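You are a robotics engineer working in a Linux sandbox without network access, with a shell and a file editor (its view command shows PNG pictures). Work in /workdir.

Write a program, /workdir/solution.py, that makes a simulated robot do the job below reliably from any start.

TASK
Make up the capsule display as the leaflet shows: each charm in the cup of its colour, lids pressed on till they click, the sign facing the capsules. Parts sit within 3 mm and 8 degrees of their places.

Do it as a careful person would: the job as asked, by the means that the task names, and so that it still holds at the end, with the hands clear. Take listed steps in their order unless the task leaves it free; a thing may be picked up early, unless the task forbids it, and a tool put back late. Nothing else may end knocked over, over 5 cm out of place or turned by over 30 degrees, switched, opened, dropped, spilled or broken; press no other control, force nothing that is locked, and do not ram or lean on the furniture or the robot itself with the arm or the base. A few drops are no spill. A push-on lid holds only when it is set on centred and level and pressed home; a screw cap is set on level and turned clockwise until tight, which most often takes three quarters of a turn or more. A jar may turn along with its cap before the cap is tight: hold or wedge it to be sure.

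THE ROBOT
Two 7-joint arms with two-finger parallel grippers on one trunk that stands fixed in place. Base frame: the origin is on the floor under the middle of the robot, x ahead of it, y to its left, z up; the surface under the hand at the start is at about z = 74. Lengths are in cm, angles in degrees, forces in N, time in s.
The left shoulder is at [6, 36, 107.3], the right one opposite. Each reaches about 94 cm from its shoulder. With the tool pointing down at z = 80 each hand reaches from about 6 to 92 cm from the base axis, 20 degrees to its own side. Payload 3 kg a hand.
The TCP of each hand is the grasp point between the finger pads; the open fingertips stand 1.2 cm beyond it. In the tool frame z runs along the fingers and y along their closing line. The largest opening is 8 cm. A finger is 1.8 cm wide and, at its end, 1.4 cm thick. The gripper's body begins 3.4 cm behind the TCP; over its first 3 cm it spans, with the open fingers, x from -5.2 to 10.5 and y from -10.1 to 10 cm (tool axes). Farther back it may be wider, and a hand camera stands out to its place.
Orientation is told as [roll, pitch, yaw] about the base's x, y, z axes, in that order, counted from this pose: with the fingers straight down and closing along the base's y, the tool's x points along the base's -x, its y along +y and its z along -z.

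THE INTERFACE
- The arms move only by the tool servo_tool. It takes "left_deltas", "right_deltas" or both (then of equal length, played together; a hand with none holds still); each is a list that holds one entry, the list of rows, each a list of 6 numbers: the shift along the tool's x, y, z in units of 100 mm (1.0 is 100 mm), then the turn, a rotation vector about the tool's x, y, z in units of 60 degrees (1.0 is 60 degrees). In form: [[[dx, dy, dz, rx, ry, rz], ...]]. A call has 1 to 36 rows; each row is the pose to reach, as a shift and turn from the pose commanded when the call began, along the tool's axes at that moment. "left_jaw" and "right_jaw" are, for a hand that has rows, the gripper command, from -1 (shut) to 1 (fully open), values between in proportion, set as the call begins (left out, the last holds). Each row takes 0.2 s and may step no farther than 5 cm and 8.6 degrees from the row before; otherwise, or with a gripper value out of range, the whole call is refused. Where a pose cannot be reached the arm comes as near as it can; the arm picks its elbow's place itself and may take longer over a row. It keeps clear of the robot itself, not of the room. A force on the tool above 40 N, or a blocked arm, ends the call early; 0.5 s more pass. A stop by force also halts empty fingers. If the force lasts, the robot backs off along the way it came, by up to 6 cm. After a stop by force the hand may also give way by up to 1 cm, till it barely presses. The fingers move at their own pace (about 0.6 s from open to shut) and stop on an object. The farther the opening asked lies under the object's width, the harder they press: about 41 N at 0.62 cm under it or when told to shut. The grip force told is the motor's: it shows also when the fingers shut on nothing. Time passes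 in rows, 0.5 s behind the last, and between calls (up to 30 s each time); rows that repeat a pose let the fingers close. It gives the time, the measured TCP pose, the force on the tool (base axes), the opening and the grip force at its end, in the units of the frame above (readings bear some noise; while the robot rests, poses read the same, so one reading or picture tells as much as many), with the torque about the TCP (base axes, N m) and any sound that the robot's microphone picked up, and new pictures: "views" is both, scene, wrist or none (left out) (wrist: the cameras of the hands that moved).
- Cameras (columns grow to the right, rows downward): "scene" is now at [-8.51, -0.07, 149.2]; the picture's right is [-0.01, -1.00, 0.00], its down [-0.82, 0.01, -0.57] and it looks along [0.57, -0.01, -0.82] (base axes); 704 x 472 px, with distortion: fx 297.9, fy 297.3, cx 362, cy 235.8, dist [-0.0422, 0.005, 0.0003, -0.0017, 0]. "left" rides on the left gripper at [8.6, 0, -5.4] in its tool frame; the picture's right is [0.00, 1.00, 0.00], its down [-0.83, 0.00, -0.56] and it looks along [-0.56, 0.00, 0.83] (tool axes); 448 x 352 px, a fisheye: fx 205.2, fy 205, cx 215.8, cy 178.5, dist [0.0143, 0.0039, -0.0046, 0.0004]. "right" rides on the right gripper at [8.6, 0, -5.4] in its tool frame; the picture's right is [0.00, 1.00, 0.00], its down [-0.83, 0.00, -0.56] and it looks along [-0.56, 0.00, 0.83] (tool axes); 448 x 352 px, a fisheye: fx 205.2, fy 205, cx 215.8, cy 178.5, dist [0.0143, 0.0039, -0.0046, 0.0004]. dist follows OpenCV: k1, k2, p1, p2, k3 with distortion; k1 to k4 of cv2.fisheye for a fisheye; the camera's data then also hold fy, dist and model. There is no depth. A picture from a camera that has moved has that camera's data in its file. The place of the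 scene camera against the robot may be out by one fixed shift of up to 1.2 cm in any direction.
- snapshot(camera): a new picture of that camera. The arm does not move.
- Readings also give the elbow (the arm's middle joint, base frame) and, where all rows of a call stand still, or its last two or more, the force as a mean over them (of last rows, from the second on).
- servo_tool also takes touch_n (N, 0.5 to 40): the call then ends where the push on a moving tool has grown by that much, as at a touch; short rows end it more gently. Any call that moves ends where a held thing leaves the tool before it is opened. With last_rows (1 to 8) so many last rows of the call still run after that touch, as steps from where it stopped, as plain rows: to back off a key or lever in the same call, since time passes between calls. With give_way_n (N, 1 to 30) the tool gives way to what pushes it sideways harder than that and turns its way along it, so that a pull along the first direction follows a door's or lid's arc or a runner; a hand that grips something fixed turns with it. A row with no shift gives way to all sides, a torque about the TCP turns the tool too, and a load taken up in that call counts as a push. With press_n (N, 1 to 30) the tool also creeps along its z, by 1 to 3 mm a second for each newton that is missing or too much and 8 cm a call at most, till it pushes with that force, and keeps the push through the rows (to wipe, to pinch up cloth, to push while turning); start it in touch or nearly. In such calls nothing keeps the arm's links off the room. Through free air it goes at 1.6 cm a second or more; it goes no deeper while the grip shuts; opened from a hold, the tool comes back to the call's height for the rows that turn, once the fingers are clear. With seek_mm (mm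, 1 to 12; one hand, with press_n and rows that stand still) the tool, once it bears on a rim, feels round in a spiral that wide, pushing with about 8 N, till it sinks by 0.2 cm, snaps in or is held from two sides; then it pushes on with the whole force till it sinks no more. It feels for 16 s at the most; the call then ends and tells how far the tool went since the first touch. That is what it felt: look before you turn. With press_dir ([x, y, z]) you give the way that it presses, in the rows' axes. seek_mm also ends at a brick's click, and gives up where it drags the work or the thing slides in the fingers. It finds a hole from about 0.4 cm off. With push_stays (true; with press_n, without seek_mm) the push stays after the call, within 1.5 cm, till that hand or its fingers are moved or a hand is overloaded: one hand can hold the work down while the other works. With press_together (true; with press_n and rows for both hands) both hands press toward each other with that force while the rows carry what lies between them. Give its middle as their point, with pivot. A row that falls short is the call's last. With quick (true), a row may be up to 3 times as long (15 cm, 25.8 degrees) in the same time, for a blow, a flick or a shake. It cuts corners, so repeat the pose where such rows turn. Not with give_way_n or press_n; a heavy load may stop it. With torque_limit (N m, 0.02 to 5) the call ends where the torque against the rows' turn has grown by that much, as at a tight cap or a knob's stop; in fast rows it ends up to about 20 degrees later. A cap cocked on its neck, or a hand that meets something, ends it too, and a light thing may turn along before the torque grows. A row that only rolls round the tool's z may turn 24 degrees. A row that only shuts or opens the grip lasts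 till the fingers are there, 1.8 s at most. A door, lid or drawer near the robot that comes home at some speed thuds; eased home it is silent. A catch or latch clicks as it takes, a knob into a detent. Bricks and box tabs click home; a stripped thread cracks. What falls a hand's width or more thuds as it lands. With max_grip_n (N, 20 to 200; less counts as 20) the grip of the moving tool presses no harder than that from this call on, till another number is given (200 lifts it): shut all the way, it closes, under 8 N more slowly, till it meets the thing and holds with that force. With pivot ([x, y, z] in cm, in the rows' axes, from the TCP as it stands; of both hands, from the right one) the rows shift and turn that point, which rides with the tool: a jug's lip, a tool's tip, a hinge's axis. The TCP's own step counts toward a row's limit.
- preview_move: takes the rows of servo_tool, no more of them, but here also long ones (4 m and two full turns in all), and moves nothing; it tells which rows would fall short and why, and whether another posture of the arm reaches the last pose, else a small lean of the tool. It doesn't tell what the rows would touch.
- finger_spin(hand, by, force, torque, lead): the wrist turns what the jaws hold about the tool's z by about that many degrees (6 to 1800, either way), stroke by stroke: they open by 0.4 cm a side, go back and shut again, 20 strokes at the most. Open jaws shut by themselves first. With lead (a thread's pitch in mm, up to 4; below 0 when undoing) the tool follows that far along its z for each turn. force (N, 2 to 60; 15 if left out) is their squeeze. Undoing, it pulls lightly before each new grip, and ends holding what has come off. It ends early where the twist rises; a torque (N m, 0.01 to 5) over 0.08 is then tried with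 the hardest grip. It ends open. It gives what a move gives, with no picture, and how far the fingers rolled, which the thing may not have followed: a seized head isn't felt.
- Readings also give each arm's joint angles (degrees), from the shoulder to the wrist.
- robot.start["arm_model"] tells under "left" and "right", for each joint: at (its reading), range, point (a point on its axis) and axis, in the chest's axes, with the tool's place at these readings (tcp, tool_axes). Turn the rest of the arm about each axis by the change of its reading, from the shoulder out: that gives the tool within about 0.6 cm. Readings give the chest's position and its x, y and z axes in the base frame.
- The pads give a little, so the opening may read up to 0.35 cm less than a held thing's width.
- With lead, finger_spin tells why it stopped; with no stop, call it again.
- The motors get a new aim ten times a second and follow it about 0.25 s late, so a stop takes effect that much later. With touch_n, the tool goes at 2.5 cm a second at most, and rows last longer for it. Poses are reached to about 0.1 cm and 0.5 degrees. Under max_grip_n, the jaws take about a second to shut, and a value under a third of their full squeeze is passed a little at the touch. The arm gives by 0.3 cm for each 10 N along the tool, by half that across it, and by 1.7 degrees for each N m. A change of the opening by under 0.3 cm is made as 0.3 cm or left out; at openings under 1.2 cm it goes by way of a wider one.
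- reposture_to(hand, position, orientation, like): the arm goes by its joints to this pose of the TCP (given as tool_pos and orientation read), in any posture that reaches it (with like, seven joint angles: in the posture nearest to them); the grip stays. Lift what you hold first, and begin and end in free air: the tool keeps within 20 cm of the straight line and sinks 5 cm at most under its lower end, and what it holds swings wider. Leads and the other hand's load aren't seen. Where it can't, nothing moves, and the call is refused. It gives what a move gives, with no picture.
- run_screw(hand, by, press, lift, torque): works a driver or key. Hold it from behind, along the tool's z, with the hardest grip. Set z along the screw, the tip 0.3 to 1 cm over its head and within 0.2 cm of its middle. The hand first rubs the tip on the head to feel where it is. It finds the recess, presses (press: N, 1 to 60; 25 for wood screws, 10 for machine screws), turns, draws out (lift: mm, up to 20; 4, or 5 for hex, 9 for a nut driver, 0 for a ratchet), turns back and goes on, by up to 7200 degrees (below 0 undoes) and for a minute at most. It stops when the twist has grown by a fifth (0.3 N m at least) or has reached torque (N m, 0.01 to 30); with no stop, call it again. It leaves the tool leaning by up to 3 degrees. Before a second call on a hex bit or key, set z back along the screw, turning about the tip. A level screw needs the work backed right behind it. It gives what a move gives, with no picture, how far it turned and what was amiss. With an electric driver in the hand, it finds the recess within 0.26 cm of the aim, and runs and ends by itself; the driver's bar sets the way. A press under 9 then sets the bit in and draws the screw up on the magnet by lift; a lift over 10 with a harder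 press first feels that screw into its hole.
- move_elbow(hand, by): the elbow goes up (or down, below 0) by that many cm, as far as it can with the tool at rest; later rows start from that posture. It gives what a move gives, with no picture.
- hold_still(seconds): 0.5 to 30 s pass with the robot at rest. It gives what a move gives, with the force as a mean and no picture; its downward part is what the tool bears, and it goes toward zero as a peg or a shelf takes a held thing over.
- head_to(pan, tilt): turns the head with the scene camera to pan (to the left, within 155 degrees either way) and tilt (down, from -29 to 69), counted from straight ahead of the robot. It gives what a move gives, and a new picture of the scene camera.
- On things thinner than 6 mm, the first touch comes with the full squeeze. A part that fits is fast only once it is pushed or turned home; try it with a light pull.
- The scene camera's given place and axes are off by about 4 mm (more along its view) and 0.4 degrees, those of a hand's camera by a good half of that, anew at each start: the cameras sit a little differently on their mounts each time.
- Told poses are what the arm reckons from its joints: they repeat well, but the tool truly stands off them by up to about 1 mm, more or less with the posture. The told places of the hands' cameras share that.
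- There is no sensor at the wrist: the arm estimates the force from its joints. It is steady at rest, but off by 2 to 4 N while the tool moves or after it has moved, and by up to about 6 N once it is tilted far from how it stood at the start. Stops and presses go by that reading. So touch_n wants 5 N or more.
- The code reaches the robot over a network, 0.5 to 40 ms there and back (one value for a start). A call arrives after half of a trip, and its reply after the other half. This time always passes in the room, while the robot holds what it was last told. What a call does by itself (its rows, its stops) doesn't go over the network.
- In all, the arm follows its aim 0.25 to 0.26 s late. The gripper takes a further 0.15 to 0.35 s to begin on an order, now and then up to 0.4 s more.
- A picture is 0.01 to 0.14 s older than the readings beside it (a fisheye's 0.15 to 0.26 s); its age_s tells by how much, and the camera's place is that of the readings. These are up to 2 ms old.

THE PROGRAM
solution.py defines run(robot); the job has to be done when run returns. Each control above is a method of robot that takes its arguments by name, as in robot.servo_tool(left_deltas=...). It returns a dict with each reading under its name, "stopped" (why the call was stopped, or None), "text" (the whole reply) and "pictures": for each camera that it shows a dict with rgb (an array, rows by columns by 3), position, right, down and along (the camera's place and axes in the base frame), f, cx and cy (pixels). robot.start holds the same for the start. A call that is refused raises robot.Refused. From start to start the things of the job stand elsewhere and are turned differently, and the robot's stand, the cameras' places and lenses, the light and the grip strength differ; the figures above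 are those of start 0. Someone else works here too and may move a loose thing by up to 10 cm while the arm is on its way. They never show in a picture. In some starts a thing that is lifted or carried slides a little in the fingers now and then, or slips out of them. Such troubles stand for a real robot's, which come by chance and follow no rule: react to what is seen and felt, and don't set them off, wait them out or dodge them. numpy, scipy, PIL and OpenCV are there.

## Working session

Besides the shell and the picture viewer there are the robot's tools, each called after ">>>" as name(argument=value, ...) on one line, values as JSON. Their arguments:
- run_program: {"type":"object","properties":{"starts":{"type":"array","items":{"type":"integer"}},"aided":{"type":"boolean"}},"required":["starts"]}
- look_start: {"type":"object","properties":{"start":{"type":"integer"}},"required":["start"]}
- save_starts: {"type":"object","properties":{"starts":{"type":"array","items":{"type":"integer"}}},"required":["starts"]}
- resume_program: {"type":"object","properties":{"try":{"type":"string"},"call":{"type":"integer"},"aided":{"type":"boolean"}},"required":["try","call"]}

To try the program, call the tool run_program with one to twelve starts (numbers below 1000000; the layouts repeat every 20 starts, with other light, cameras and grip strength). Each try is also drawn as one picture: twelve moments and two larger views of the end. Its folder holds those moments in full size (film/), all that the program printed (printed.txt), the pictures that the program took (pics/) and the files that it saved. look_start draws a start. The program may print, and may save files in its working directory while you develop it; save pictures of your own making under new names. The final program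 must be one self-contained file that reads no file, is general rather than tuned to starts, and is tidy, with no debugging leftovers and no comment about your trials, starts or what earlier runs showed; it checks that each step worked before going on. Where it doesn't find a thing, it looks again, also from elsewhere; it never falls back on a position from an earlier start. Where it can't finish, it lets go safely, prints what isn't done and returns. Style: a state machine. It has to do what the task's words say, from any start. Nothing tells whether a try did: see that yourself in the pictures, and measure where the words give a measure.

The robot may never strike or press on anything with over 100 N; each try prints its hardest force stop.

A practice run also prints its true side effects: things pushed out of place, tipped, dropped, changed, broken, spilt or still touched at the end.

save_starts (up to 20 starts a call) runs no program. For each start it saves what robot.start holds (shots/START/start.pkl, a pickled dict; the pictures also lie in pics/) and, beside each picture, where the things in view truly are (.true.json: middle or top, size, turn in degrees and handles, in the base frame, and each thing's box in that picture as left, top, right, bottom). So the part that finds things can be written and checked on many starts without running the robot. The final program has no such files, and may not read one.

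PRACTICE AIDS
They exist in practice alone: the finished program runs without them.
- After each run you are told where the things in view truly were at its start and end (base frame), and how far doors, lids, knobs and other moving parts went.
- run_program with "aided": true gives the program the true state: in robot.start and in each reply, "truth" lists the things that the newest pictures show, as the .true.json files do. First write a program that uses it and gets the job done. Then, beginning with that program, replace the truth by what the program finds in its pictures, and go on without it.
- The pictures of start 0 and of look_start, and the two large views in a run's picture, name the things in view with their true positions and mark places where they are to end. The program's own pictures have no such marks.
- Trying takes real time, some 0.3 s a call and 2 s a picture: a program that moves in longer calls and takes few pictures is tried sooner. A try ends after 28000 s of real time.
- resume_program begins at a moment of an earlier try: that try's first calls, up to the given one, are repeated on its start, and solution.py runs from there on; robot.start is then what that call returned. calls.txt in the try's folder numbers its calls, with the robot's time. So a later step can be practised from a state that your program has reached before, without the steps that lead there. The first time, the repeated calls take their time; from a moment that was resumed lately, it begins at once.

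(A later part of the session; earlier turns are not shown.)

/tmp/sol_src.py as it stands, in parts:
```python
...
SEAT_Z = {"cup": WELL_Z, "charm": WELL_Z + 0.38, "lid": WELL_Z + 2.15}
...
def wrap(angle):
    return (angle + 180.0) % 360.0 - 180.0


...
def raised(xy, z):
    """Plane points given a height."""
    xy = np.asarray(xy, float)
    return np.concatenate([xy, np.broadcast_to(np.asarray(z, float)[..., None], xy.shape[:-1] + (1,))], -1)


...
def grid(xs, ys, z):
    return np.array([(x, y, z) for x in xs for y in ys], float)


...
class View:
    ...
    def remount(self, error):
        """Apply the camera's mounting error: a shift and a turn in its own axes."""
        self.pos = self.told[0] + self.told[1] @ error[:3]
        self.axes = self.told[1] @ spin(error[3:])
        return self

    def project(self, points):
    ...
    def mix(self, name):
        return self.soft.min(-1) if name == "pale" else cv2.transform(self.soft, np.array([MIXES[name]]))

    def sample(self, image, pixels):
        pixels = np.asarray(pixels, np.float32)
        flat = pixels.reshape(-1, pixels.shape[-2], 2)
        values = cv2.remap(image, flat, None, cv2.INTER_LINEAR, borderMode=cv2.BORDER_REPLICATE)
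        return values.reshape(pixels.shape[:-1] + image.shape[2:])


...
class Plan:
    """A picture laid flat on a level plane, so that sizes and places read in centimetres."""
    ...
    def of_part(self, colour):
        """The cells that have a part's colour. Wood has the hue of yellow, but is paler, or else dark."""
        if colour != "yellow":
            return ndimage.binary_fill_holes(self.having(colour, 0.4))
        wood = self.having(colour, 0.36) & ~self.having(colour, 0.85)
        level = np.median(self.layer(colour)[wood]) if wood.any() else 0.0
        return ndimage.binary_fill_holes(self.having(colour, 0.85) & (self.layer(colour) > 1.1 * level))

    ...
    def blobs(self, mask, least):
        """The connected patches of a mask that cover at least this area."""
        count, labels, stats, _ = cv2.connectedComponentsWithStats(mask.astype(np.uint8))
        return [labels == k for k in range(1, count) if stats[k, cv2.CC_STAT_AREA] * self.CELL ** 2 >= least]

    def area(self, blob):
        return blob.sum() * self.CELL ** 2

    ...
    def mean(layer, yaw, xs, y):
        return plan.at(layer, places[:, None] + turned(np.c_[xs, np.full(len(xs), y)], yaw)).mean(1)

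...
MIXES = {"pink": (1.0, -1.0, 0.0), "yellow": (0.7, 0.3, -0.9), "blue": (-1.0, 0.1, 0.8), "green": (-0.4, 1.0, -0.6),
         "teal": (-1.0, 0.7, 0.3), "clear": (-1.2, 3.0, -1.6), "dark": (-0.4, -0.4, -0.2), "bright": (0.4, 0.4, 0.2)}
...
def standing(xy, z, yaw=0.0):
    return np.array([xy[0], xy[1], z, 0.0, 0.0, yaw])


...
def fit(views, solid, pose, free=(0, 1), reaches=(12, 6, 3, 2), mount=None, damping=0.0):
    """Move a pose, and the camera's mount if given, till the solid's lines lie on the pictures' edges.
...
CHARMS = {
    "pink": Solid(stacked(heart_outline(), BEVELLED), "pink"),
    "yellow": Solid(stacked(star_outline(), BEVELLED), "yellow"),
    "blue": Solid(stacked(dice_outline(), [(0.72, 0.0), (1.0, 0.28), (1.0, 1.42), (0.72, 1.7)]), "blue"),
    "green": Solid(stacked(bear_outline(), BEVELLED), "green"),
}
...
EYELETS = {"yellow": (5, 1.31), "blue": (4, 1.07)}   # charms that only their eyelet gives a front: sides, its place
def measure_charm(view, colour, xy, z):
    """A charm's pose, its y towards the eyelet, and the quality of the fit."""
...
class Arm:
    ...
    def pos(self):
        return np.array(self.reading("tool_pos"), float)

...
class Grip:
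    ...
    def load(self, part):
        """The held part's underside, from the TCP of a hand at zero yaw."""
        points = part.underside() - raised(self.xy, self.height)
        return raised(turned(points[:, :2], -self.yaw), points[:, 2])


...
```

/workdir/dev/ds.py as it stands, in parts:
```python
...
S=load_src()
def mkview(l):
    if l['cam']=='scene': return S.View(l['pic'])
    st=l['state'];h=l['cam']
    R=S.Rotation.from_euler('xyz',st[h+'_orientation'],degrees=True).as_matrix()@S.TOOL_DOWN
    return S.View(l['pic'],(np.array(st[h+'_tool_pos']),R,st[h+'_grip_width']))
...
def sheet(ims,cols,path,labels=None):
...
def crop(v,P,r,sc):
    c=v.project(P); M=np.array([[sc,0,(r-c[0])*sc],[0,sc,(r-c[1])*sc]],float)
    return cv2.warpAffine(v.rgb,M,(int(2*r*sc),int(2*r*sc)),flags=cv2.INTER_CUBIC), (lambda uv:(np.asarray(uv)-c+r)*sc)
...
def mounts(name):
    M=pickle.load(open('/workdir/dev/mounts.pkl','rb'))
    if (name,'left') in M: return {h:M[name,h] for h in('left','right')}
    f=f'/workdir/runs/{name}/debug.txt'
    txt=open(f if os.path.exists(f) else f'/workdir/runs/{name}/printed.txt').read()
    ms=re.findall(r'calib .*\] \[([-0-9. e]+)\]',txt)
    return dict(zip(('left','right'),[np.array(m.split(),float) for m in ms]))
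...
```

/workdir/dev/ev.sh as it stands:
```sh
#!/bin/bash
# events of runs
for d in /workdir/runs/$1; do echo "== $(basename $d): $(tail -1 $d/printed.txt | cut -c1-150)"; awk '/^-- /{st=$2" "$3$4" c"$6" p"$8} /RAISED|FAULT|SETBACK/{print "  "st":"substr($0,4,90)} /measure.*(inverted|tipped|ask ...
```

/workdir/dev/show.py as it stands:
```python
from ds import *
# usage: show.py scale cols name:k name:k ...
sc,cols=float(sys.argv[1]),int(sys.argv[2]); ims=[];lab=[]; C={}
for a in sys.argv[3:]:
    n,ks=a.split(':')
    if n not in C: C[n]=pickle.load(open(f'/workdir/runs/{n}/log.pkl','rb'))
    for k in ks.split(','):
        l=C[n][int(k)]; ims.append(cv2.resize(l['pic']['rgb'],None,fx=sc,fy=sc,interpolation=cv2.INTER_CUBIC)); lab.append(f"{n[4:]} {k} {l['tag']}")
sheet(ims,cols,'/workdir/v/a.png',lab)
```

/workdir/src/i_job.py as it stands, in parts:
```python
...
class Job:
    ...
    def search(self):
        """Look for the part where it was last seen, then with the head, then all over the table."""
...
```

>>> run_program(starts=[1,9,3], aided=true)

```text
start 1: the program ran to its end; ended at 410 s after 215 calls; force stops 0; side effects: none; picture: runs/017_start1/film.png
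truly, at the start (base frame, cm): capsule display block middle [48.4, 5.6, 75.2], turned -91.0 degrees; capsule cup middle [36.8, -5.8, 75.3], turned 152.0 degrees; heart charm middle [29.7, -2.0, 74.6], turned 28.0 degrees; capsule cup middle [55.5, 24.4, 75.3], turned 69.0 degrees; star charm middle [36.7, 4.4, 74.6], turned 123.0 degrees; capsule cup middle [38.0, 27.3, 75.3], turned -179.0 degrees; dice charm middle [32.0, -17.4, 74.8], turned -58.0 degrees; capsule cup middle [60.5, 33.5, 75.3], turned 122.0 degrees; bear charm middle [53.6, 36.3, 74.6], turned 177.0 degrees; capsule sign middle [49.8, -22.9, 78.8], turned -74.0 degrees; capsule lid middle [39.1, -15.4, 75.3], turned -92.0 degrees; capsule lid middle [59.3, -11.7, 75.3], turned -105.0 degrees; capsule lid middle [29.2, -24.9, 75.3], turned 171.0 degrees; capsule lid middle [40.5, -25.9, 75.3], turned 87.0 degrees; bead loop middle [89.9, 29.5, 104.1], turned -86.0 degrees; sign rest middle [49.8, -22.9, 75.1], turned -74.0 degrees
truly, at the end (base frame, cm): capsule display block middle [48.4, 5.6, 75.2], turned -91.0 degrees; capsule cup middle [46.8, 15.9, 76.7], turned 162.0 degrees; heart charm middle [46.2, 15.3, 77.2], turned -22.0 degrees; capsule cup middle [46.5, 8.9, 76.7], turned 72.0 degrees; star charm middle [36.7, 4.4, 74.6], turned 123.0 degrees; capsule cup middle [46.6, 2.1, 76.7], turned 179.0 degrees; dice charm middle [32.0, -17.4, 74.8], turned -58.0 degrees; capsule cup middle [46.4, -4.6, 76.7], turned 118.0 degrees; bear charm middle [53.6, 36.3, 74.6], turned 177.0 degrees; capsule sign middle [49.8, -22.9, 78.8], turned -74.0 degrees; capsule lid middle [39.1, -15.4, 75.3], turned -92.0 degrees; capsule lid middle [59.3, -11.7, 75.3], turned -105.0 degrees; capsule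 lid middle [29.2, -24.9, 75.3], turned 171.0 degrees; capsule lid middle [40.5, -25.9, 75.3], turned 87.0 degrees; screw-on key ring middle [39.9, 46.5, 77.0], turned -90.0 degrees; star bead middle [40.0, 51.2, 75.4], turned -90.0 degrees
Not done: pink charm, yellow charm, blue charm, green charm, pink lid, yellow lid, blue lid, green lid, teal sign

start 9: the program ran to its end; ended at 1600 s after 808 calls; force stops 0; side effects: none; picture: runs/017_start9/film.png
truly, at the start (base frame, cm): capsule display block middle [49.5, 6.0, 75.2], turned -90.0 degrees; capsule cup middle [41.3, 34.3, 75.3], turned 167.0 degrees; heart charm middle [27.9, 5.1, 74.6], turned 4.0 degrees; capsule cup middle [36.1, 13.3, 75.3], turned 99.0 degrees; star charm middle [61.5, 8.2, 74.6], turned 176.0 degrees; capsule cup middle [37.9, 21.5, 75.3], turned -94.0 degrees; dice charm middle [28.2, 14.5, 74.8], turned 107.0 degrees; capsule cup middle [45.8, 25.7, 75.3], turned -18.0 degrees; bear charm middle [27.0, 21.7, 74.6], turned 9.0 degrees; capsule sign middle [46.9, -19.2, 78.8], turned -70.0 degrees; capsule lid middle [28.3, -14.1, 75.3], turned -152.0 degrees; capsule lid middle [59.9, -12.5, 75.3], turned -90.0 degrees; capsule lid middle [36.1, 2.8, 75.3], turned -37.0 degrees; capsule lid middle [36.6, -28.1, 75.3], turned 163.0 degrees; cracked bead middle [51.1, 46.6, 75.6], turned -95.0 degrees; bead loop middle [89.9, 38.5, 104.1], turned -91.0 degrees
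truly, at the end (base frame, cm): capsule display block middle [49.5, 5.9, 75.2], turned -90.0 degrees; capsule cup middle [47.9, 16.1, 76.7], turned -166.0 degrees; heart charm middle [47.7, 16.2, 76.4], turned -91.0 degrees; capsule cup middle [47.8, 9.3, 76.7], turned 102.0 degrees; capsule cup middle [47.8, 2.6, 76.7], turned 102.0 degrees; dice charm middle [47.8, 2.6, 76.6], turned -90.0 degrees; capsule cup middle [47.8, -4.2, 76.7], turned -66.0 degrees; bear charm middle [47.8, -4.1, 76.4], turned -91.0 degrees; capsule sign middle [53.5, 6.0, 79.6], turned -90.0 degrees; capsule lid middle [47.8, 2.6, 78.9], turned -116.0 degrees; capsule lid middle [47.8, 9.3, 78.9], turned -52.0 degrees; capsule lid middle [47.9, 16.1, 78.9], turned 23.0 degrees; capsule lid middle [47.8, -4.2, 78.9], turned -95.0 degrees; screw-on key ring middle [39.9, 46.5, 77.0], turned -90.0 degrees; star bead middle [40.0, 51.2, 75.4], turned -90.0 degrees; flower bead middle [39.9, 55.8, 75.4], turned -90.0 degrees
The display is made up.

start 3: the program ran to its end; ended at 1755 s after 879 calls; force stops 0; side effects: none; picture: runs/017_start3/film.png
truly, at the start (base frame, cm): capsule display block middle [69.3, -6.5, 75.2], turned -77.0 degrees; capsule cup middle [48.4, 0.5, 75.3], turned 46.0 degrees; heart charm middle [43.3, 14.0, 74.6], turned 48.0 degrees; capsule cup middle [45.1, 31.4, 75.3], turned -172.0 degrees; star charm middle [50.2, 15.9, 74.6], turned -34.0 degrees; capsule cup middle [56.9, 18.1, 75.3], turned 106.0 degrees; dice charm middle [41.6, -36.7, 74.8], turned 162.0 degrees; capsule cup middle [61.1, 26.2, 75.3], turned 15.0 degrees; bear charm middle [50.1, -20.0, 74.6], turned -167.0 degrees; capsule sign middle [70.7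, -30.3, 78.8], turned -74.0 degrees; capsule lid middle [50.0, -25.8, 75.3], turned 16.0 degrees; capsule lid middle [47.3, -35.8, 75.3], turned 163.0 degrees; capsule lid middle [55.4, -13.5, 75.3], turned -76.0 degrees; capsule lid middle [60.3, -31.3, 75.3], turned 41.0 degrees; sign rest middle [70.7, -30.3, 75.1], turned -74.0 degrees; screw-on key ring middle [54.9, 36.5, 77.0], turned -90.0 degrees
truly, at the end (base frame, cm): capsule display block middle [69.4, -6.4, 75.2], turned -77.0 degrees; capsule cup middle [65.5, 3.0, 76.7], turned 58.0 degrees; heart charm middle [65.4, 3.0, 76.4], turned 102.0 degrees; capsule cup middle [67.0, -3.4, 76.7], turned 155.0 degrees; capsule cup middle [68.5, -10.1, 76.7], turned 77.0 degrees; dice charm middle [68.5, -10.2, 76.6], turned -77.0 degrees; capsule cup middle [70.0, -16.6, 76.7], turned 22.0 degrees; capsule sign middle [73.1, -5.5, 79.6], turned -77.0 degrees; capsule lid middle [67.0, -3.4, 78.9], turned 145.0 degrees; capsule lid middle [70.0, -16.6, 78.9], turned 143.0 degrees; capsule lid middle [65.5, 3.0, 78.9], turned -48.0 degrees; capsule lid middle [68.5, -10.1, 78.9], turned -98.0 degrees; letter bead middle [54.9, 50.4, 75.6], turned -95.0 degrees; flower bead middle [54.9, 45.8, 75.4], turned -90.0 degrees; star bead middle [55.0, 41.2, 75.4], turned -90.0 degrees; screw-on key ring middle [54.9, 36.5, 77.0], turned -90.0 degrees
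The display is made up.
```

```bash
cd /workdir; dev/ev.sh '017_*' 70 | grep -v SETBACK | cut -c1-130; cd dev; python - <<'E'
import pickle
for n in('017_start1','017_start9','017_start3'):
    log=pickle.load(open(f'/workdir/runs/{n}/log.pkl','rb')); last={}
    for k,l in enumerate(log):
        for t in l['truth'] or []:
            if 'charm' in t['name']: last[t['name']]=(k,t['centre'],t['yaw'],t['tilt'])
    print(n,len(log),last)
E
```

```text
== 017_start1: Not done: pink charm, yellow charm, blue charm, green charm, pink lid, yellow lid, blue lid, green lid, teal sign
  carry (cup,pink) c34 p13: FAULT 0.0 [47.26 16.47 80.51]
  carry (cup,pink) c34 p13: RAISED injected
  carry (cup,yellow) c54 p18: FAULT 0.0 [46.33  8.81 80.47]
  carry (cup,yellow) c54 p18: RAISED injected
  carry (cup,blue) c73 p23: FAULT 1.48 [49.7   0.39 80.51]
  carry (cup,blue) c73 p23: RAISED injected
  locate (cup,blue) c84 p25: measure cup [49.82  0.38 76.5   0.    0.   90.  ] askew
  approach (cup,blue) c86 p26: measure cup [  49.79    0.44   76.5     0.      0.   -165.91] askew
  carry (cup,green) c130 p39: FAULT 1.47 [48.72 -4.61 80.69]
  carry (cup,green) c130 p39: RAISED injected
  locate (cup,green) c140 p41: measure cup [47.75 -4.57 76.5   0.    0.   75.08] askew
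  approach (cup,green) c142 p42: measure cup [47.73 -4.5  76.5   0.    0.   86.42] askew
  carry (charm,pink) c185 p55: FAULT 0.0 [46.09 15.2  80.76]
  carry (charm,pink) c185 p55: RAISED injected
== 017_start3: The display is made up.
  carry (cup,pink) c34 p13: FAULT 2.9 [62.34  2.69 80.52]
  carry (cup,pink) c34 p13: RAISED injected
  locate (cup,pink) c43 p15: measure cup [  62.44    2.74   76.5     0.      0.   -137.25] askew
  approach (cup,pink) c45 p16: measure cup [62.39  2.78 76.5   0.    0.   50.88] askew
  carry (cup,yellow) c89 p29: FAULT 0.0 [67.14 -1.38 80.45]
  carry (cup,yellow) c89 p29: RAISED injected
  locate (cup,yellow) c100 p31: measure cup [  66.68   -2.28   76.5     0.      0.   -152.86] askew
  approach (cup,yellow) c102 p32: measure cup [  66.59   -2.28   76.5     0.      0.   -169.06] askew
  carry (cup,blue) c148 p45: FAULT 5.44 [62.77 -9.83 80.38]
  carry (cup,blue) c148 p45: RAISED injected
  locate (cup,blue) c156 p46: measure cup [ 62.27 -10.17  74.     0.     0.    98.28] askew
  approach (cup,blue) c158 p47: measure cup [ 62.33 -10.09  74.     0.     0.    99.52] askew
  locate (cup,blue) c171 p50: measure cup [50.  -3.5 74.   0.   0.   0. ] None
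  carry (cup,green) c220 p65: FAULT 4.27 [ 65.61 -17.43  80.49]
  carry (cup,green) c220 p65: RAISED injected
  locate (cup,green) c238 p71: measure cup [ 64.35 -17.49  74.     0.     0.    93.84] askew
  approach (cup,green) c240 p72: measure cup [ 64.47 -17.56  74.     0.     0.   104.39] askew
  locate (cup,green) c253 p75: measure cup [50.  -3.5 74.   0.   0.   0. ] None
  carry (charm,pink) c286 p86: FAULT 0.0 [65.92  3.58 80.81]
  carry (charm,pink) c286 p86: RAISED injected
  carry (charm,yellow) c317 p93: FAULT 5.94 [61.   -3.31 80.96]
  carry (charm,yellow) c317 p93: RAISED injected
  carry (charm,blue) c371 p109: FAULT 4.42 [63.87 -9.6  81.05]
  carry (charm,blue) c371 p109: RAISED injected
  locate (charm,blue) c380 p111: measure charm [ 60.3  -12.79  74.     0.     0.   492.4 ] tipped
  approach (charm,blue) c382 p112: measure charm [ 60.36 -12.77  74.     0.     0.   132.13] tipped
  locate (charm,blue) c397 p115: measure charm [ 49.82  -3.57  74.     0.     0.   221.32] tipped
  approach (charm,blue) c399 p116: measure charm [ 49.86  -3.49  74.     0.     0.   221.33] tipped
  locate (charm,blue) c416 p119: measure charm [ 48.19  -3.37  74.     0.     0.   220.92] inverted
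  approach (charm,blue) c419 p120: measure charm [ 48.2   -3.26  74.     0.     0.   221.5 ] inverted
  locate (charm,blue) c444 p123: measure charm [ 42.29  -0.53  74.     0.     0.   221.56] tipped
  approach (charm,blue) c446 p124: measure charm [ 42.35  -0.46  74.     0.     0.   221.01] tipped
  locate (charm,blue) c462 p127: measure charm [ 41.6   -0.36  74.     0.     0.   251.96] tipped
  approach (charm,blue) c465 p128: measure charm [ 41.62  -0.27  74.     0.     0.   252.28] tipped
  locate (charm,blue) c481 p131: measure charm [ 42.1   -0.37  74.     0.     0.   251.57] inverted
  approach (charm,blue) c484 p132: measure charm [ 42.12  -0.26  74.     0.     0.   251.95] inverted
  locate (charm,blue) c509 p135: measure charm [ 42.53  -0.45  74.     0.     0.   431.57] tipped
  approach (charm,blue) c511 p136: measure charm [ 42.54  -0.37  74.     0.     0.   432.36] tipped
== 017_start9: The display is made up.
  carry (cup,pink) c34 p13: FAULT 5.82 [51.48 20.53 80.5 ]
  carry (cup,pink) c34 p13: RAISED injected
  locate (cup,pink) c41 p14: measure cup [ 51.65  23.16  74.     0.     0.   179.96] askew
  approach (cup,pink) c43 p15: measure cup [ 51.57  23.13  74.     0.     0.   177.12] askew
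  locate (cup,pink) c56 p18: measure cup [53.98 31.18 74.    0.    0.    0.  ] askew
  approach (cup,pink) c58 p19: measure cup [ 54.01  31.24  74.     0.     0.   179.85] askew
  locate (cup,pink) c71 p22: measure cup [  55.24   31.11   74.      0.      0.   -179.43] askew
  approach (cup,pink) c73 p23: measure cup [  55.22   31.1    74.      0.      0.   -179.99] askew
  carry (cup,yellow) c113 p35: FAULT 4.28 [43.34  8.6  80.45]
  carry (cup,yellow) c113 p35: RAISED injected
  locate (cup,yellow) c122 p37: measure cup [42.41  8.68 74.    0.    0.   68.5 ] askew
  approach (cup,yellow) c124 p38: measure cup [42.18  8.79 74.    0.    0.   87.68] askew
  carry (cup,blue) c169 p51: FAULT 3.99 [43.63  2.93 80.38]
  carry (cup,blue) c169 p51: RAISED injected
  locate (cup,blue) c181 p54: measure cup [38.93  3.13 74.    0.    0.   95.64] askew
  approach (cup,blue) c183 p55: measure cup [ 38.84   3.11  74.     0.     0.   100.63] askew
  locate (cup,blue) c196 p58: measure cup [24.31 -3.66 74.    0.    0.    0.  ] inverted
  approach (cup,blue) c198 p59: measure cup [24.35 -3.62 74.    0.    0.    0.  ] inverted
  carry (cup,green) c253 p72: FAULT 5.83 [41.92 -5.25 80.6 ]
  carry (cup,green) c253 p72: RAISED injected
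  carry (charm,pink) c292 p83: FAULT 5.99 [41.53 16.14 80.87]
  carry (charm,pink) c292 p83: RAISED injected
  carry (charm,yellow) c357 p102: FAULT 4.34 [52.07  9.36 80.9 ]
  carry (charm,yellow) c357 p102: RAISED injected
  carry (charm,blue) c398 p114: FAULT 5.77 [42.51  5.29 79.99]
  carry (charm,blue) c398 p114: RAISED injected
  carry (charm,green) c460 p130: FAULT 2.91 [44.71 -4.14 80.89]
  carry (charm,green) c460 p130: RAISED injected
  carry (lid,pink) c511 p145: FAULT 4.26 [43.55 15.76 81.1 ]
  carry (lid,pink) c511 p145: RAISED injected
  locate (lid,pink) c523 p148: measure lid [38.93 13.42 74.    0.    0.    0.  ] inverted
  approach (lid,pink) c525 p149: measure lid [38.9  13.42 74.    0.    0.    0.  ] inverted
  hand_over (lid,pink) c534 p152: RAISED stopped in row 1 (right hand): the held thing left the tool; the commanded pose is
  carry (lid,yellow) c583 p163: FAULT 0.0 [48.09 10.35 81.11]
017_start1 66 {'heart charm': (65, [46.2, 15.3, 77.2], -22.0, 96), 'star charm': (65, [36.7, 4.4, 74.6], 123.0, 0), 'dice charm': (65, [32.0, -17.4, 74.8], -58.0, 0), 'bear charm': (65, [53.6, 36.3, 74.6], 177.0, 0), 'charm tin': (63, [44.5, -65.0, 74.8], -90.0, 0)}
017_start9 218 {'heart charm': (217, [47.7, 16.2, 76.4], -91.0, 0), 'star charm': (217, [48.0, 9.1, 76.4], -163.0, 0), 'dice charm': (217, [47.8, 2.6, 76.6], -90.0, 0), 'bear charm': (217, [47.8, -4.1, 76.4], -91.0, 0), 'charm tin': (206, [44.5, -65.0, 74.8], -90.0, 0)}
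017_start3 225 {'heart charm': (224, [65.4, 3.0, 76.4], 102.0, 180), 'star charm': (224, [67.1, -3.5, 76.4], -76.0, 0), 'dice charm': (224, [68.5, -10.2, 76.6], -77.0, 0), 'bear charm': (224, [70.1, -16.5, 76.4], -78.0, 0), 'charm tin': (205, [59.5, -75.0, 74.8], -90.0, 0)}
```

```bash
cd /workdir; grep -E "FAULT|RAISED|askew|inverted|None$|-- put_aside|-- find_block" runs/017_start9/debug.txt | grep -v "move\|injected\|-- .* None" | tail -22 | cut -c1-140; echo; sed -n "/carry ('charm', 'yellow')/,/choose/p" runs/017_start9/debug.txt | grep -E "charm in|check_charm|nudge " | cut -c1-140; echo; grep -E "FAULT|RAISED|askew|inverted|tipped|-- put_aside|-- find_block" runs/017_start3/debug.txt | grep -v "move\|injected" | tail -16 | cut -c1-140; grep -h -E "lid down|press |probe|corner|sign down|sign in|    sign " runs/017*/debug.txt | sed "s/'//g" | cut -c1-130
```

```text
    RAISED stopped in row 1 (right hand): the held thing left the tool; the commanded pose is now the measured one
    press {'press_n': 10.0} [ 0.11 -0.05  0.08] [0.7, -0.2, 9.6] 4.74  None
    press {'press_n': 24.0} [ 0.14 -0.13 -0.09] [-2.4, 0.4, 22.5] 4.74 snap None
    FAULT 0.0 [48.09 10.35 81.11]
    measure lid [48.11 10.47 78.18  0.    0.    0.  ] askew
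    measure lid [48.1  10.55 77.95  0.    0.    0.  ] askew
-- find_block ('lid', 'yellow') call 623 pic 174 t 1216.2
    press {'press_n': 10.0} [ 0.06 -0.06  0.08] [0.2, 0.7, 8.7] 4.7  None
    press {'press_n': 24.0} [ 0.13 -0.11 -0.21] [-3.7, 1.6, 21.2] 4.66 snap None
    FAULT 2.88 [44.82  3.05 81.2 ]
    press {'press_n': 10.0} [0.09 0.12 0.07] [-3.0, -1.3, 9.5] 4.74  None
    press {'press_n': 24.0} [ 0.12  0.16 -0.18] [-5.0, -4.4, 22.6] 4.74 snap None
    measure lid [ 21.67 -13.89  74.     0.     0.     0.  ] None
    measure lid [ 21.61 -20.08  74.     0.     0.     0.  ] None
    FAULT 4.4 [44.46 -6.98 81.09]
    measure lid [ 39.23 -11.85  74.     0.     0.     0.  ] inverted
    measure lid [ 39.26 -11.78  74.     0.     0.     0.  ] inverted
    RAISED stopped in row 3 (right hand): the held thing left the tool; the commanded pose is now the measured one
    measure lid [34.15 -9.05 74.    0.    0.    0.  ] inverted
    measure lid [34.14 -8.95 74.    0.    0.    0.  ] inverted
    press {'press_n': 10.0} [0.05 0.04 0.05] [-2.2, -2.9, 9.6] 4.74  None
    press {'press_n': 24.0} [ 0.07  0.03 -0.15] [-4.0, -4.6, 22.4] 4.74 snap None

    SETBACK 4 check_charm
-- check_charm ('charm', 'yellow') call 362 pic 102 t 702.3
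    charm in [-0.03  0.06 -0.38  0.    0.    0.  ] (array([-0.34,  0.12]), np.float64(23.214673764086022)) 0.09
-- check_charm ('charm', 'yellow') call 384 pic 109 t 742.1
    charm in [-0.01  0.09 -0.38  0.    0.    0.  ] (array([-0.13,  0.04]), np.float64(-0.46060765102799905)) 0.87

    measure charm [ 42.12  -0.26  74.     0.     0.   251.95] inverted
    measure charm [ 42.53  -0.45  74.     0.     0.   431.57] tipped
    measure charm [ 42.54  -0.37  74.     0.     0.   432.36] tipped
    FAULT 5.97 [ 63.86 -16.95  80.84]
    FAULT 5.89 [59.33  3.49 81.18]
    measure lid [53.82  3.5  74.    0.    0.    0.  ] inverted
    measure lid [53.84  3.62 74.    0.    0.    0.  ] inverted
    FAULT 5.84 [61.05 -4.7  81.27]
    measure lid [55.61 -5.85 74.    0.    0.    0.  ] inverted
    measure lid [55.67 -5.82 74.    0.    0.    0.  ] inverted
    FAULT 2.93 [ 65.54 -11.29  81.17]
    measure lid [ 57.8  -11.68  74.     0.     0.     0.  ] inverted
    measure lid [ 57.8 -11.7  74.    0.    0.    0. ] inverted
    FAULT 1.49 [ 69.08 -17.81  81.46]
    measure lid [ 69.27 -18.04  78.18   0.     0.     0.  ] askew
    measure lid [ 69.29 -18.01  78.01   0.     0.     0.  ] askew
    lid down [-0.09 -0.09  0.08] True [-0.3, -1.4, 1.0] 4.75
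    press {press_n: 10.0} [ 0.03 -0.09  0.06] [-1.2, -0.6, 10.6] 4.75  None
    press {press_n: 24.0} [ 0.04 -0.14 -0.17] [-6.7, 1.5, 21.8] 4.78 snap None
    lid down [-0.   -0.04  0.09] True [0.1, 0.5, 1.7] 4.7
    press {press_n: 10.0} [0.05 0.03 0.05] [-2.6, -0.9, 10.0] 4.7  None
    press {press_n: 24.0} [ 0.1  -0.03 -0.27] [-8.3, -3.4, 21.5] 4.67 snap None
    lid down [0.07 0.06 0.05] False [0.6, -1.4, 5.0] 4.72
    press {press_n: 10.0} [0.11 0.07 0.03] [-2.2, -1.7, 9.6] 4.72  None
    press {press_n: 24.0} [ 0.13  0.06 -0.25] [-9.1, -4.9, 22.2] 4.72 snap None
    lid down [-0.05  0.11  0.18] True [1.7, -0.4, -0.5] 4.75
    press {press_n: 10.0} [0.03 0.15 0.13] [-0.3, -1.2, 10.1] 4.75  None
    press {press_n: 24.0} [ 0.05  0.18 -0.08] [-5.8, -3.7, 23.2] 4.78 snap None
    sign face 0.99 0.33
    sign [ 70.59 -30.23  74.6    0.     0.   -74.29] 0.95
    probe [ 0.09 -0.02 -0.06] [0.6, -0.8, 7.1]
    sign down [ 0.01  0.12 -0.  ] [1.3, 0.8, 8.9]
    sign face 0.99 0.36
    sign in [-0.04  0.1   0.    0.    0.   -0.21]
    lid down [ 0.07 -0.    0.12] True [0.3, -0.5, 3.0] 4.74
    press {press_n: 10.0} [ 0.11 -0.05  0.08] [0.7, -0.2, 9.6] 4.74  None
    press {press_n: 24.0} [ 0.14 -0.13 -0.09] [-2.4, 0.4, 22.5] 4.74 snap None
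    lid down [ 0.01 -0.01  0.13] True [0.1, -0.3, 2.2] 4.7
    press {press_n: 10.0} [ 0.06 -0.06  0.08] [0.2, 0.7, 8.7] 4.7  None
    press {press_n: 24.0} [ 0.13 -0.11 -0.21] [-3.7, 1.6, 21.2] 4.66 snap None
    lid down [0.04 0.03 0.11] True [-1.2, 0.1, 0.8] 4.74
    press {press_n: 10.0} [0.09 0.12 0.07] [-3.0, -1.3, 9.5] 4.74  None
    press {press_n: 24.0} [ 0.12  0.16 -0.18] [-5.0, -4.4, 22.6] 4.74 snap None
    lid down [-0.01  0.02  0.12] True [0.5, -1.2, 0.4] 4.74
    press {press_n: 10.0} [0.05 0.04 0.05] [-2.2, -2.9, 9.6] 4.74  None
    press {press_n: 24.0} [ 0.07  0.03 -0.15] [-4.0, -4.6, 22.4] 4.74 snap None
    sign face 1.0 0.36
    sign [ 46.83 -19.17  74.6    0.     0.   -69.65] 1.0
    probe [ 0.11 -0.02  0.  ] [0.4, -0.5, 7.3]
    sign down [0.09 0.02 0.01] [0.5, -3.3, 8.8]
    sign face 0.72 0.4
    sign in [ 0.36 -0.06  0.    0.    0.   -0.06]
```

```bash
cd /workdir; grep -B4 -A8 "held thing left" runs/017_start9/debug.txt | cut -c1-150; grep -h taken runs/017*/debug.txt; cd dev; python - <<'E'
import pickle,numpy as np
log=pickle.load(open(f'/workdir/runs/017_start9/log.pkl','rb')); last=None
for k,l in enumerate(log[105:],105):
    T=l['truth'] or []
    s=[t for t in T if 'star charm' in t['name']]; c=[t for t in T if 'cup' in t['name'] and abs(t['centre'][1]-9.3)<1]
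    if s and c:
        x=(s[0]['centre'],s[0]['yaw'],c[0]['centre'])
        if x!=last: print(k,l['tag'],x)
        last=x
E
```

```text
-- take ('lid', 'pink') call 529 pic 151 t 1024.4
    gripped [ 0.02 -0.01 -0.01] 4.44 18.8
-- hand_over ('lid', 'pink') call 534 pic 152 t 1032.4
    taken [ 0.01 -2.47 -0.01] 4.07 4.25 [-1.4, 0.0, 0.9]
    RAISED stopped in row 1 (right hand): the held thing left the tool; the commanded pose is now the measured one
-- recover ('lid', 'pink') call 542 pic 152 t 1056.3
    SETBACK 6 search
-- search ('lid', 'pink') call 547 pic 152 t 1072.5
    SETBACK 7 locate
-- locate ('lid', 'pink') call 549 pic 153 t 1075.3
    measure lid [38.27 -2.06 74.    0.    0.    0.  ] upright
-- plan ('lid', 'pink') call 551 pic 154 t 1077.6
    move upright left Grip(yaw=30, xy=(0, 0), height=1.45, width=4.7, force=30.0, penalty=0.0, pitch=0.0, play=1.5) 30.0 2.0 59.79 2.0 None
--
-- take ('lid', 'green') call 712 pic 201 t 1391.4
    gripped [-0.08  0.01 -0.02] 4.4 18.8
-- hand_over ('lid', 'green') call 717 pic 202 t 1399.0
    taken [ 0.05 -2.46  0.02] 4.07 4.29 [-1.1, 0.0, 0.0]
    RAISED stopped in row 3 (right hand): the held thing left the tool; the commanded pose is now the measured one
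-- recover ('lid', 'green') call 727 pic 202 t 1431.6
    SETBACK 8 search
-- search ('lid', 'green') call 731 pic 202 t 1442.5
    SETBACK 9 locate
-- locate ('lid', 'green') call 733 pic 203 t 1445.3
    measure lid [34.15 -9.05 74.    0.    0.    0.  ] inverted
-- plan ('lid', 'green') call 735 pic 204 t 1448.0
    move inverted left Grip(yaw=0, xy=(0, 0), height=2.6, width=4.7, force=20.0, penalty=0.0, pitch=0.0, play=1.5) 0.0 2.0 0.0 2.0 [32.  -0.5 74.   0.
    taken [ 0.03 -2.49 -0.05] 1.65 1.65 [3.6, -4.5, 3.5]
    taken [ 0.   -2.49 -0.01] 1.65 1.65 [1.1, -0.6, 3.8]
    taken [-0.03 -2.52  0.02] 4.03 4.3 [4.6, -0.2, 3.7]
    taken [-0.03  2.51 -0.02] 4.12 4.35 [-1.9, -0.6, 4.2]
    taken [ 0.13  2.5  -0.11] 4.12 4.33 [-3.1, -1.1, 1.2]
    taken [ 0.15 -2.47 -0.09] 4.55 4.59 [-0.2, -3.8, 0.4]
    taken [ 0.01 -2.47 -0.01] 4.07 4.25 [-1.4, 0.0, 0.9]
    taken [ 0.05 -2.46  0.02] 4.07 4.29 [-1.1, 0.0, 0.0]
    taken [ 0.08 -2.48  0.  ] 4.11 4.29 [-2.8, 0.5, 0.6]
105 approach ('charm', 'yellow') ([52.2, 9.5, 77.1], -118.0, [47.7, 9.4, 76.7])
108 line_up ('charm', 'yellow') ([47.8, 9.2, 79.6], -161.0, [47.7, 9.4, 76.7])
109 check_charm ('charm', 'yellow') ([47.9, 9.3, 76.4], -161.0, [47.7, 9.4, 76.7])
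168 take ('lid', 'yellow') ([47.9, 9.3, 76.4], -162.0, [47.7, 9.4, 76.7])
176 check_lid ('lid', 'yellow') ([48.0, 9.2, 76.4], -163.0, [47.8, 9.4, 76.7])
212 check_lid ('lid', 'green') ([48.0, 9.2, 76.4], -163.0, [47.9, 9.4, 76.7])
217 check_sign ('sign', 'teal') ([48.0, 9.1, 76.4], -163.0, [47.8, 9.3, 76.7])
```

```bash
cd /workdir/dev; grep -A12 "FAULT 0.0 \[46.09" ../runs/017_start1/debug.txt | cut -c1-130; python show.py 1.3 3 017_start1:55,56 017_start9:217,102,165,166
```

```text
    FAULT 0.0 [46.09 15.2  80.76]
    RAISED injected
-- recover ('charm', 'pink') call 190 pic 55 t 356.7
    SETBACK 2 check_charm
-- check_charm ('charm', 'pink') call 191 pic 55 t 358.0
    block [0.03 0.02 0.   0.   0.   0.11] 0.99
    charm in [ 0.    0.17 -0.38  0.    0.    0.  ] (array([0.4 , 0.65]), np.float64(-100.97756550613235)) 0.45
    SETBACK 3 search
-- search ('charm', 'pink') call 193 pic 56 t 361.0
-- finish ('charm', 'pink') call 214 pic 66 t 406.2
```

View /workdir/v/a.png

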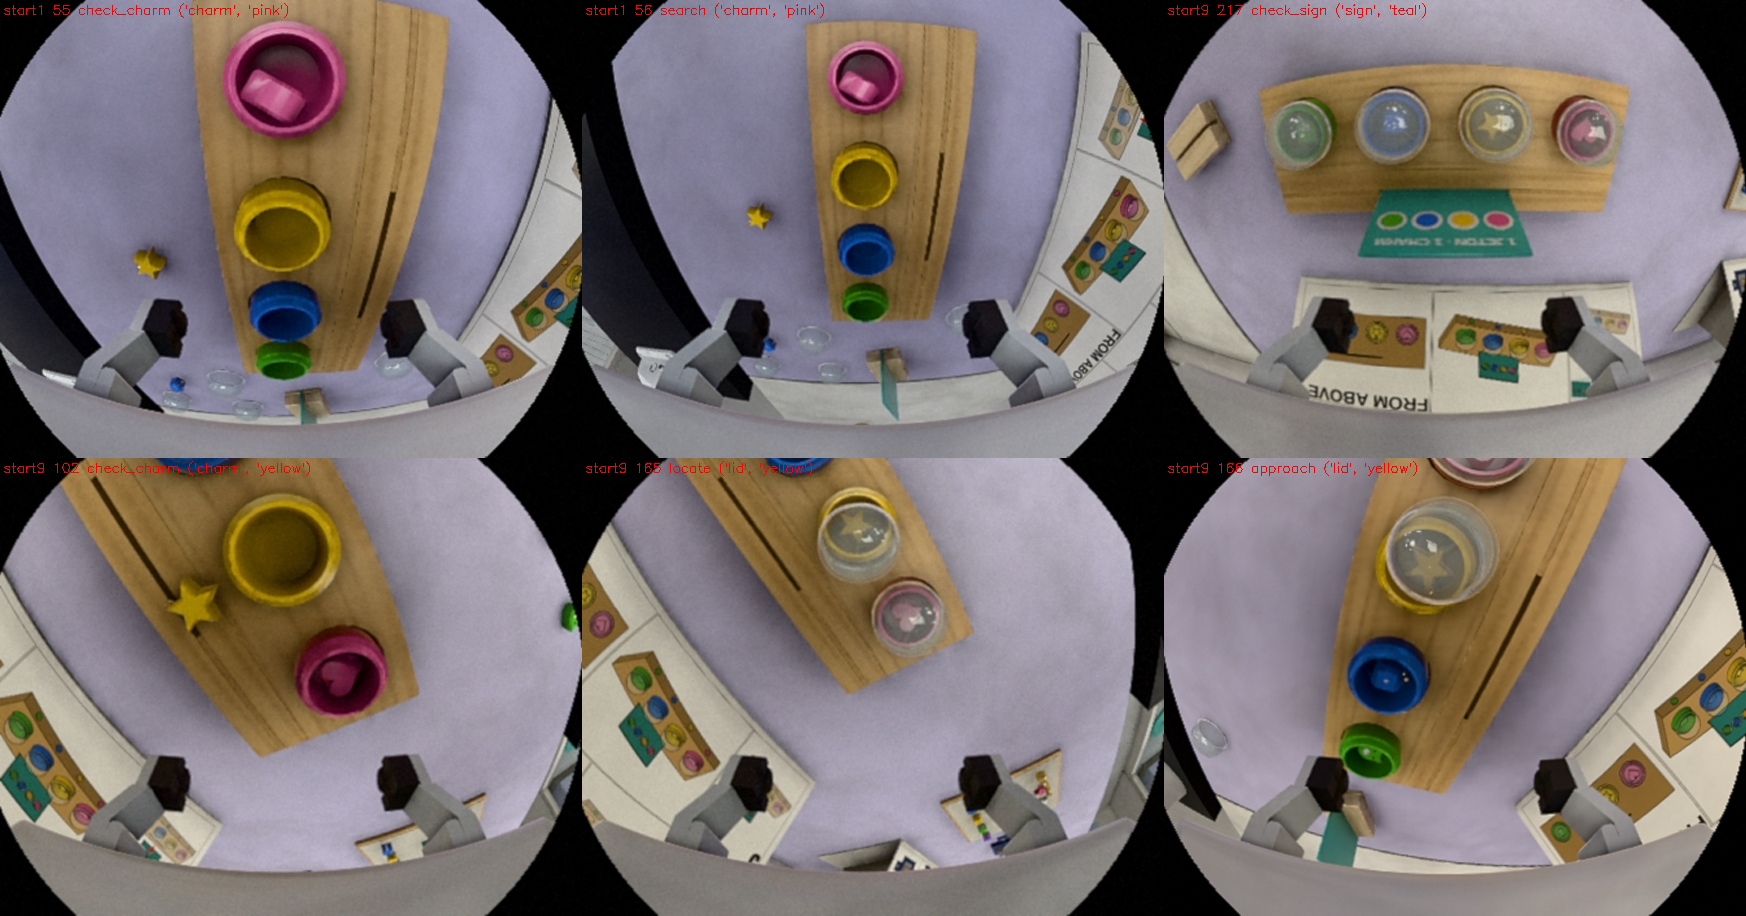

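```bash
cd /workdir/dev; cat > t_emp.py <<'E'
from ds import *
np.set_printoptions(precision=2,suppress=True,linewidth=200)
import collections; out=collections.defaultdict(list); Q=collections.defaultdict(list)
W={'pink':'heart','yellow':'star','blue':'dice','green':'bear'}
def lump(v,cup):
    xy=np.moveaxis(np.mgrid[-1.8:1.81:0.06,-1.8:1.81:0.06],0,-1)
    light=np.log(v.sample(v.soft,v.project(S.raised(cup[:2]+xy,cup[2]+1.3))).sum(-1)+30.0)
    edge=S.ndimage.gaussian_gradient_magnitude(light,1.3)/0.06*(np.linalg.norm(xy,axis=-1)<1.25)
    top=edge>=np.percentile(edge,97)
    return edge[top].mean(), xy[top].mean(0)
for f in sorted(glob.glob('/workdir/runs/01[2-7]*/log.pkl')):
    name=f.split('/')[-2]; log=pickle.load(open(f,'rb')); M=mounts(name)
    for k,l in enumerate(log):
        m=re.match(r"check_(cup|charm) \('\w+', '(\w+)'",l['tag'])
        if not m or not l['truth']: continue
        v=mkview(l).remount(M[l['cam']]); c=[t for t in l['truth'] if 'cup' in t['name'] and np.linalg.norm(np.array(t['centre'][:2])-v.pos[:2])<2.5 and abs(t['centre'][2]-76.7)<.15]
        if not c: continue
        cup=S.fit([v],S.MOUTH,S.standing(c[0]['centre'][:2],75.4),(0,1),(8,4,2))[0]
        ch=[t for t in l['truth'] if W[m[2]] in t['name'] and 'charm' in t['name'] and np.linalg.norm(np.array(t['centre'][:2])-cup[:2])<1.5]
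        e,at=lump(v,cup); q=S.measure_charm(v,m[2],cup[:2],S.SEAT_Z['charm'])[1]
        key='empty' if not ch else 'flat' if ch[0]['tilt']%180<8 or ch[0]['tilt']>172 else 'edge'
        out[key,m[2]].append(e); Q[key,m[2]].append(q)
        if key=='edge': print(name,k,e,at,np.array(ch[0]['centre'][:2])-cup[:2],q)
for k in sorted(out):
    a,q=np.sort(out[k]),np.sort(Q[k]); print(k,len(a),a[-4:] if k[0]=='empty' else a[:4],'q',q[-4:] if k[0]=='empty' else q[:4])
E
python t_emp.py
```

```text
017_start1 55 3.2251697 [-0.33  0.03] [-0.65 -0.62] 0.4107142857142857
('edge', 'pink') 1 [3.23] q [0.41]
('empty', 'blue') 10 [1.71 1.88 1.91 1.97] q [0.21 0.25 0.27 0.37]
('empty', 'green') 14 [1.73 1.73 1.81 1.92] q [0.3  0.35 0.37 0.4 ]
('empty', 'pink') 13 [1.35 1.41 1.43 1.55] q [0.29 0.38 0.45 0.46]
('empty', 'yellow') 10 [1.01 1.03 1.2  1.36] q [0.24 0.24 0.26 0.33]
('flat', 'blue') 13 [2.31 2.45 2.61 2.62] q [0.73 0.9  0.94 0.98]
('flat', 'green') 19 [2.78 2.79 2.96 3.19] q [0.53 0.63 0.65 0.67]
('flat', 'pink') 25 [3.   3.03 3.18 3.23] q [0.7  0.79 0.8  0.8 ]
('flat', 'yellow') 10 [2.18 2.2  2.2  2.3 ] q [0.76 0.83 0.83 0.87]
```

```bash
cd /workdir/dev; cat > t_emp2.py <<'E'
from ds import *
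np.set_printoptions(precision=2,suppress=True,linewidth=200)
import collections; Q=collections.defaultdict(list)
W={'pink':'heart','yellow':'star','blue':'dice','green':'bear'}
S.MIXES['light']=(0.6,0.6,0.6)
for f in sorted(glob.glob('/workdir/runs/01[2-7]*/log.pkl')):
    name=f.split('/')[-2]; log=pickle.load(open(f,'rb')); M=mounts(name)
    for k,l in enumerate(log):
        m=re.match(r"check_(cup|charm) \('\w+', '(\w+)'",l['tag'])
        if not m or not l['truth']: continue
        v=mkview(l).remount(M[l['cam']]); c=[t for t in l['truth'] if 'cup' in t['name'] and np.linalg.norm(np.array(t['centre'][:2])-v.pos[:2])<2.5 and abs(t['centre'][2]-76.7)<.15]
        if not c: continue
        cup=S.fit([v],S.MOUTH,S.standing(c[0]['centre'][:2],75.4),(0,1),(8,4,2))[0]
        ch=[t for t in l['truth'] if W[m[2]] in t['name'] and 'charm' in t['name'] and np.linalg.norm(np.array(t['centre'][:2])-cup[:2])<1.5]
        key='empty' if not ch else 'flat' if ch[0]['tilt']%180<8 or ch[0]['tilt']>172 else 'edge'
        r=[]
        for mix in(m[2],'bright','light'):
            S.CHARMS[m[2]].colour=mix; p,q=S.measure_charm(v,m[2],cup[:2],S.SEAT_Z['charm']); n=S.EYELETS.get(m[2],(1,))[0]
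            r+=[q,abs(S.wrap(n*(p[5]-ch[0]['yaw']))/n) if ch else 0]
        Q[key,m[2]].append(r)
        if key=='edge':
            xy=S.grid(np.linspace(-1.5,1.5,31),np.linspace(-1.5,1.5,31),0)[:,:2]; xy=xy[np.linalg.norm(xy,axis=1)<1.5]
            li=v.sample(v.mix('bright'),v.project(S.raised(cup[:2]+xy,S.CUP_TOP-0.3))); print(xy[li>np.percentile(li,75)].mean(0))
for k in sorted(Q):
    q=np.array(Q[k]); print(k,len(q),*[(np.sort(q[:,j])[-3:] if k[0]=='empty' else np.sort(q[:,j])[:3],q[:,j+1].max().round(1).item()) for j in(0,2,4)])
E
python t_emp2.py | sed 's/array//g'
```

```text
[-0.47 -0.52]
('edge', 'pink') 1 (([0.41]), 31.9) (([0.39]), 169.3) (([0.38]), 169.1)
('empty', 'blue') 10 (([0.25, 0.27, 0.37]), 0.0) (([0.42, 0.52, 0.58]), 0.0) (([0.5 , 0.62, 0.63]), 0.0)
('empty', 'green') 14 (([0.35, 0.37, 0.4 ]), 0.0) (([0.33, 0.33, 0.48]), 0.0) (([0.45, 0.47, 0.47]), 0.0)
('empty', 'pink') 13 (([0.38, 0.45, 0.46]), 0.0) (([0.46, 0.46, 0.5 ]), 0.0) (([0.52, 0.54, 0.54]), 0.0)
('empty', 'yellow') 10 (([0.24, 0.26, 0.33]), 0.0) (([0.2 , 0.21, 0.4 ]), 0.0) (([0.34, 0.34, 0.39]), 0.0)
('flat', 'blue') 13 (([0.73, 0.9 , 0.94]), 1.1) (([0.42, 0.44, 0.48]), 25.2) (([0.46, 0.5 , 0.5 ]), 23.7)
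('flat', 'green') 19 (([0.53, 0.63, 0.65]), 1.6) (([0.42, 0.42, 0.42]), 151.1) (([0.37, 0.42, 0.45]), 149.6)
('flat', 'pink') 25 (([0.7 , 0.79, 0.8 ]), 179.9) (([0.32, 0.32, 0.34]), 179.0) (([0.3 , 0.34, 0.36]), 179.0)
('flat', 'yellow') 10 (([0.76, 0.83, 0.83]), 0.6) (([0.49, 0.5 , 0.57]), 1.4) (([0.46, 0.49, 0.56]), 1.5)
```

```bash
cd /workdir/dev; cat > t_tip.py <<'E'
from ds import *
np.set_printoptions(precision=2,suppress=True,linewidth=200)
ims=[];lab=[]
for name,ks in(('017_start9',(15,19,23,38,55)),('017_start3',(47,72))):
    log=pickle.load(open(f'/workdir/runs/{name}/log.pkl','rb')); M=mounts(name)
    for k in ks:
        l=log[k]; v=mkview(l).remount(M[l['cam']]); col=re.search(r"'cup', '(\w+)'",l['tag'])[1]
        t=min([t for t in l['truth'] if 'cup' in t['name']],key=lambda t:np.linalg.norm(np.array(t['centre'][:2])-v.pos[:2]))
        plan=S.Plan(v,74+2.4); b=min(plan.blobs(plan.of_part(col),7),key=lambda b:np.linalg.norm(plan.xy[b].mean(0)-t['centre'][:2]))
        sp,ax=np.linalg.eigh(np.cov(plan.xy[b].T)); print(name,k,t['centre'],t['tilt'],round(sp[0]/sp[1],2),plan.area(b))
        ims.append(crop(v,np.array(t['centre']),90,1.6)[0]); lab.append(f'{k} {t["tilt"]}')
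sheet(ims,4,'/workdir/v/a.png',lab)
E
python t_tip.py
```

```text
017_start9 15 [51.7, 23.1, 76.4] 90 0.53 14.5
017_start9 19 [54.0, 31.1, 76.4] 90 0.47 13.9375
017_start9 23 [55.3, 31.0, 76.4] 90 0.47 14.0625
017_start9 38 [42.1, 8.7, 76.3] 56 0.92 17.4375
017_start9 55 [39.1, 3.0, 76.3] 133 0.84 16.5
017_start3 47 [62.4, -10.1, 76.2] 50 0.85 17.5625
017_start3 72 [64.4, -17.6, 76.3] 57 0.83 18.1875
```

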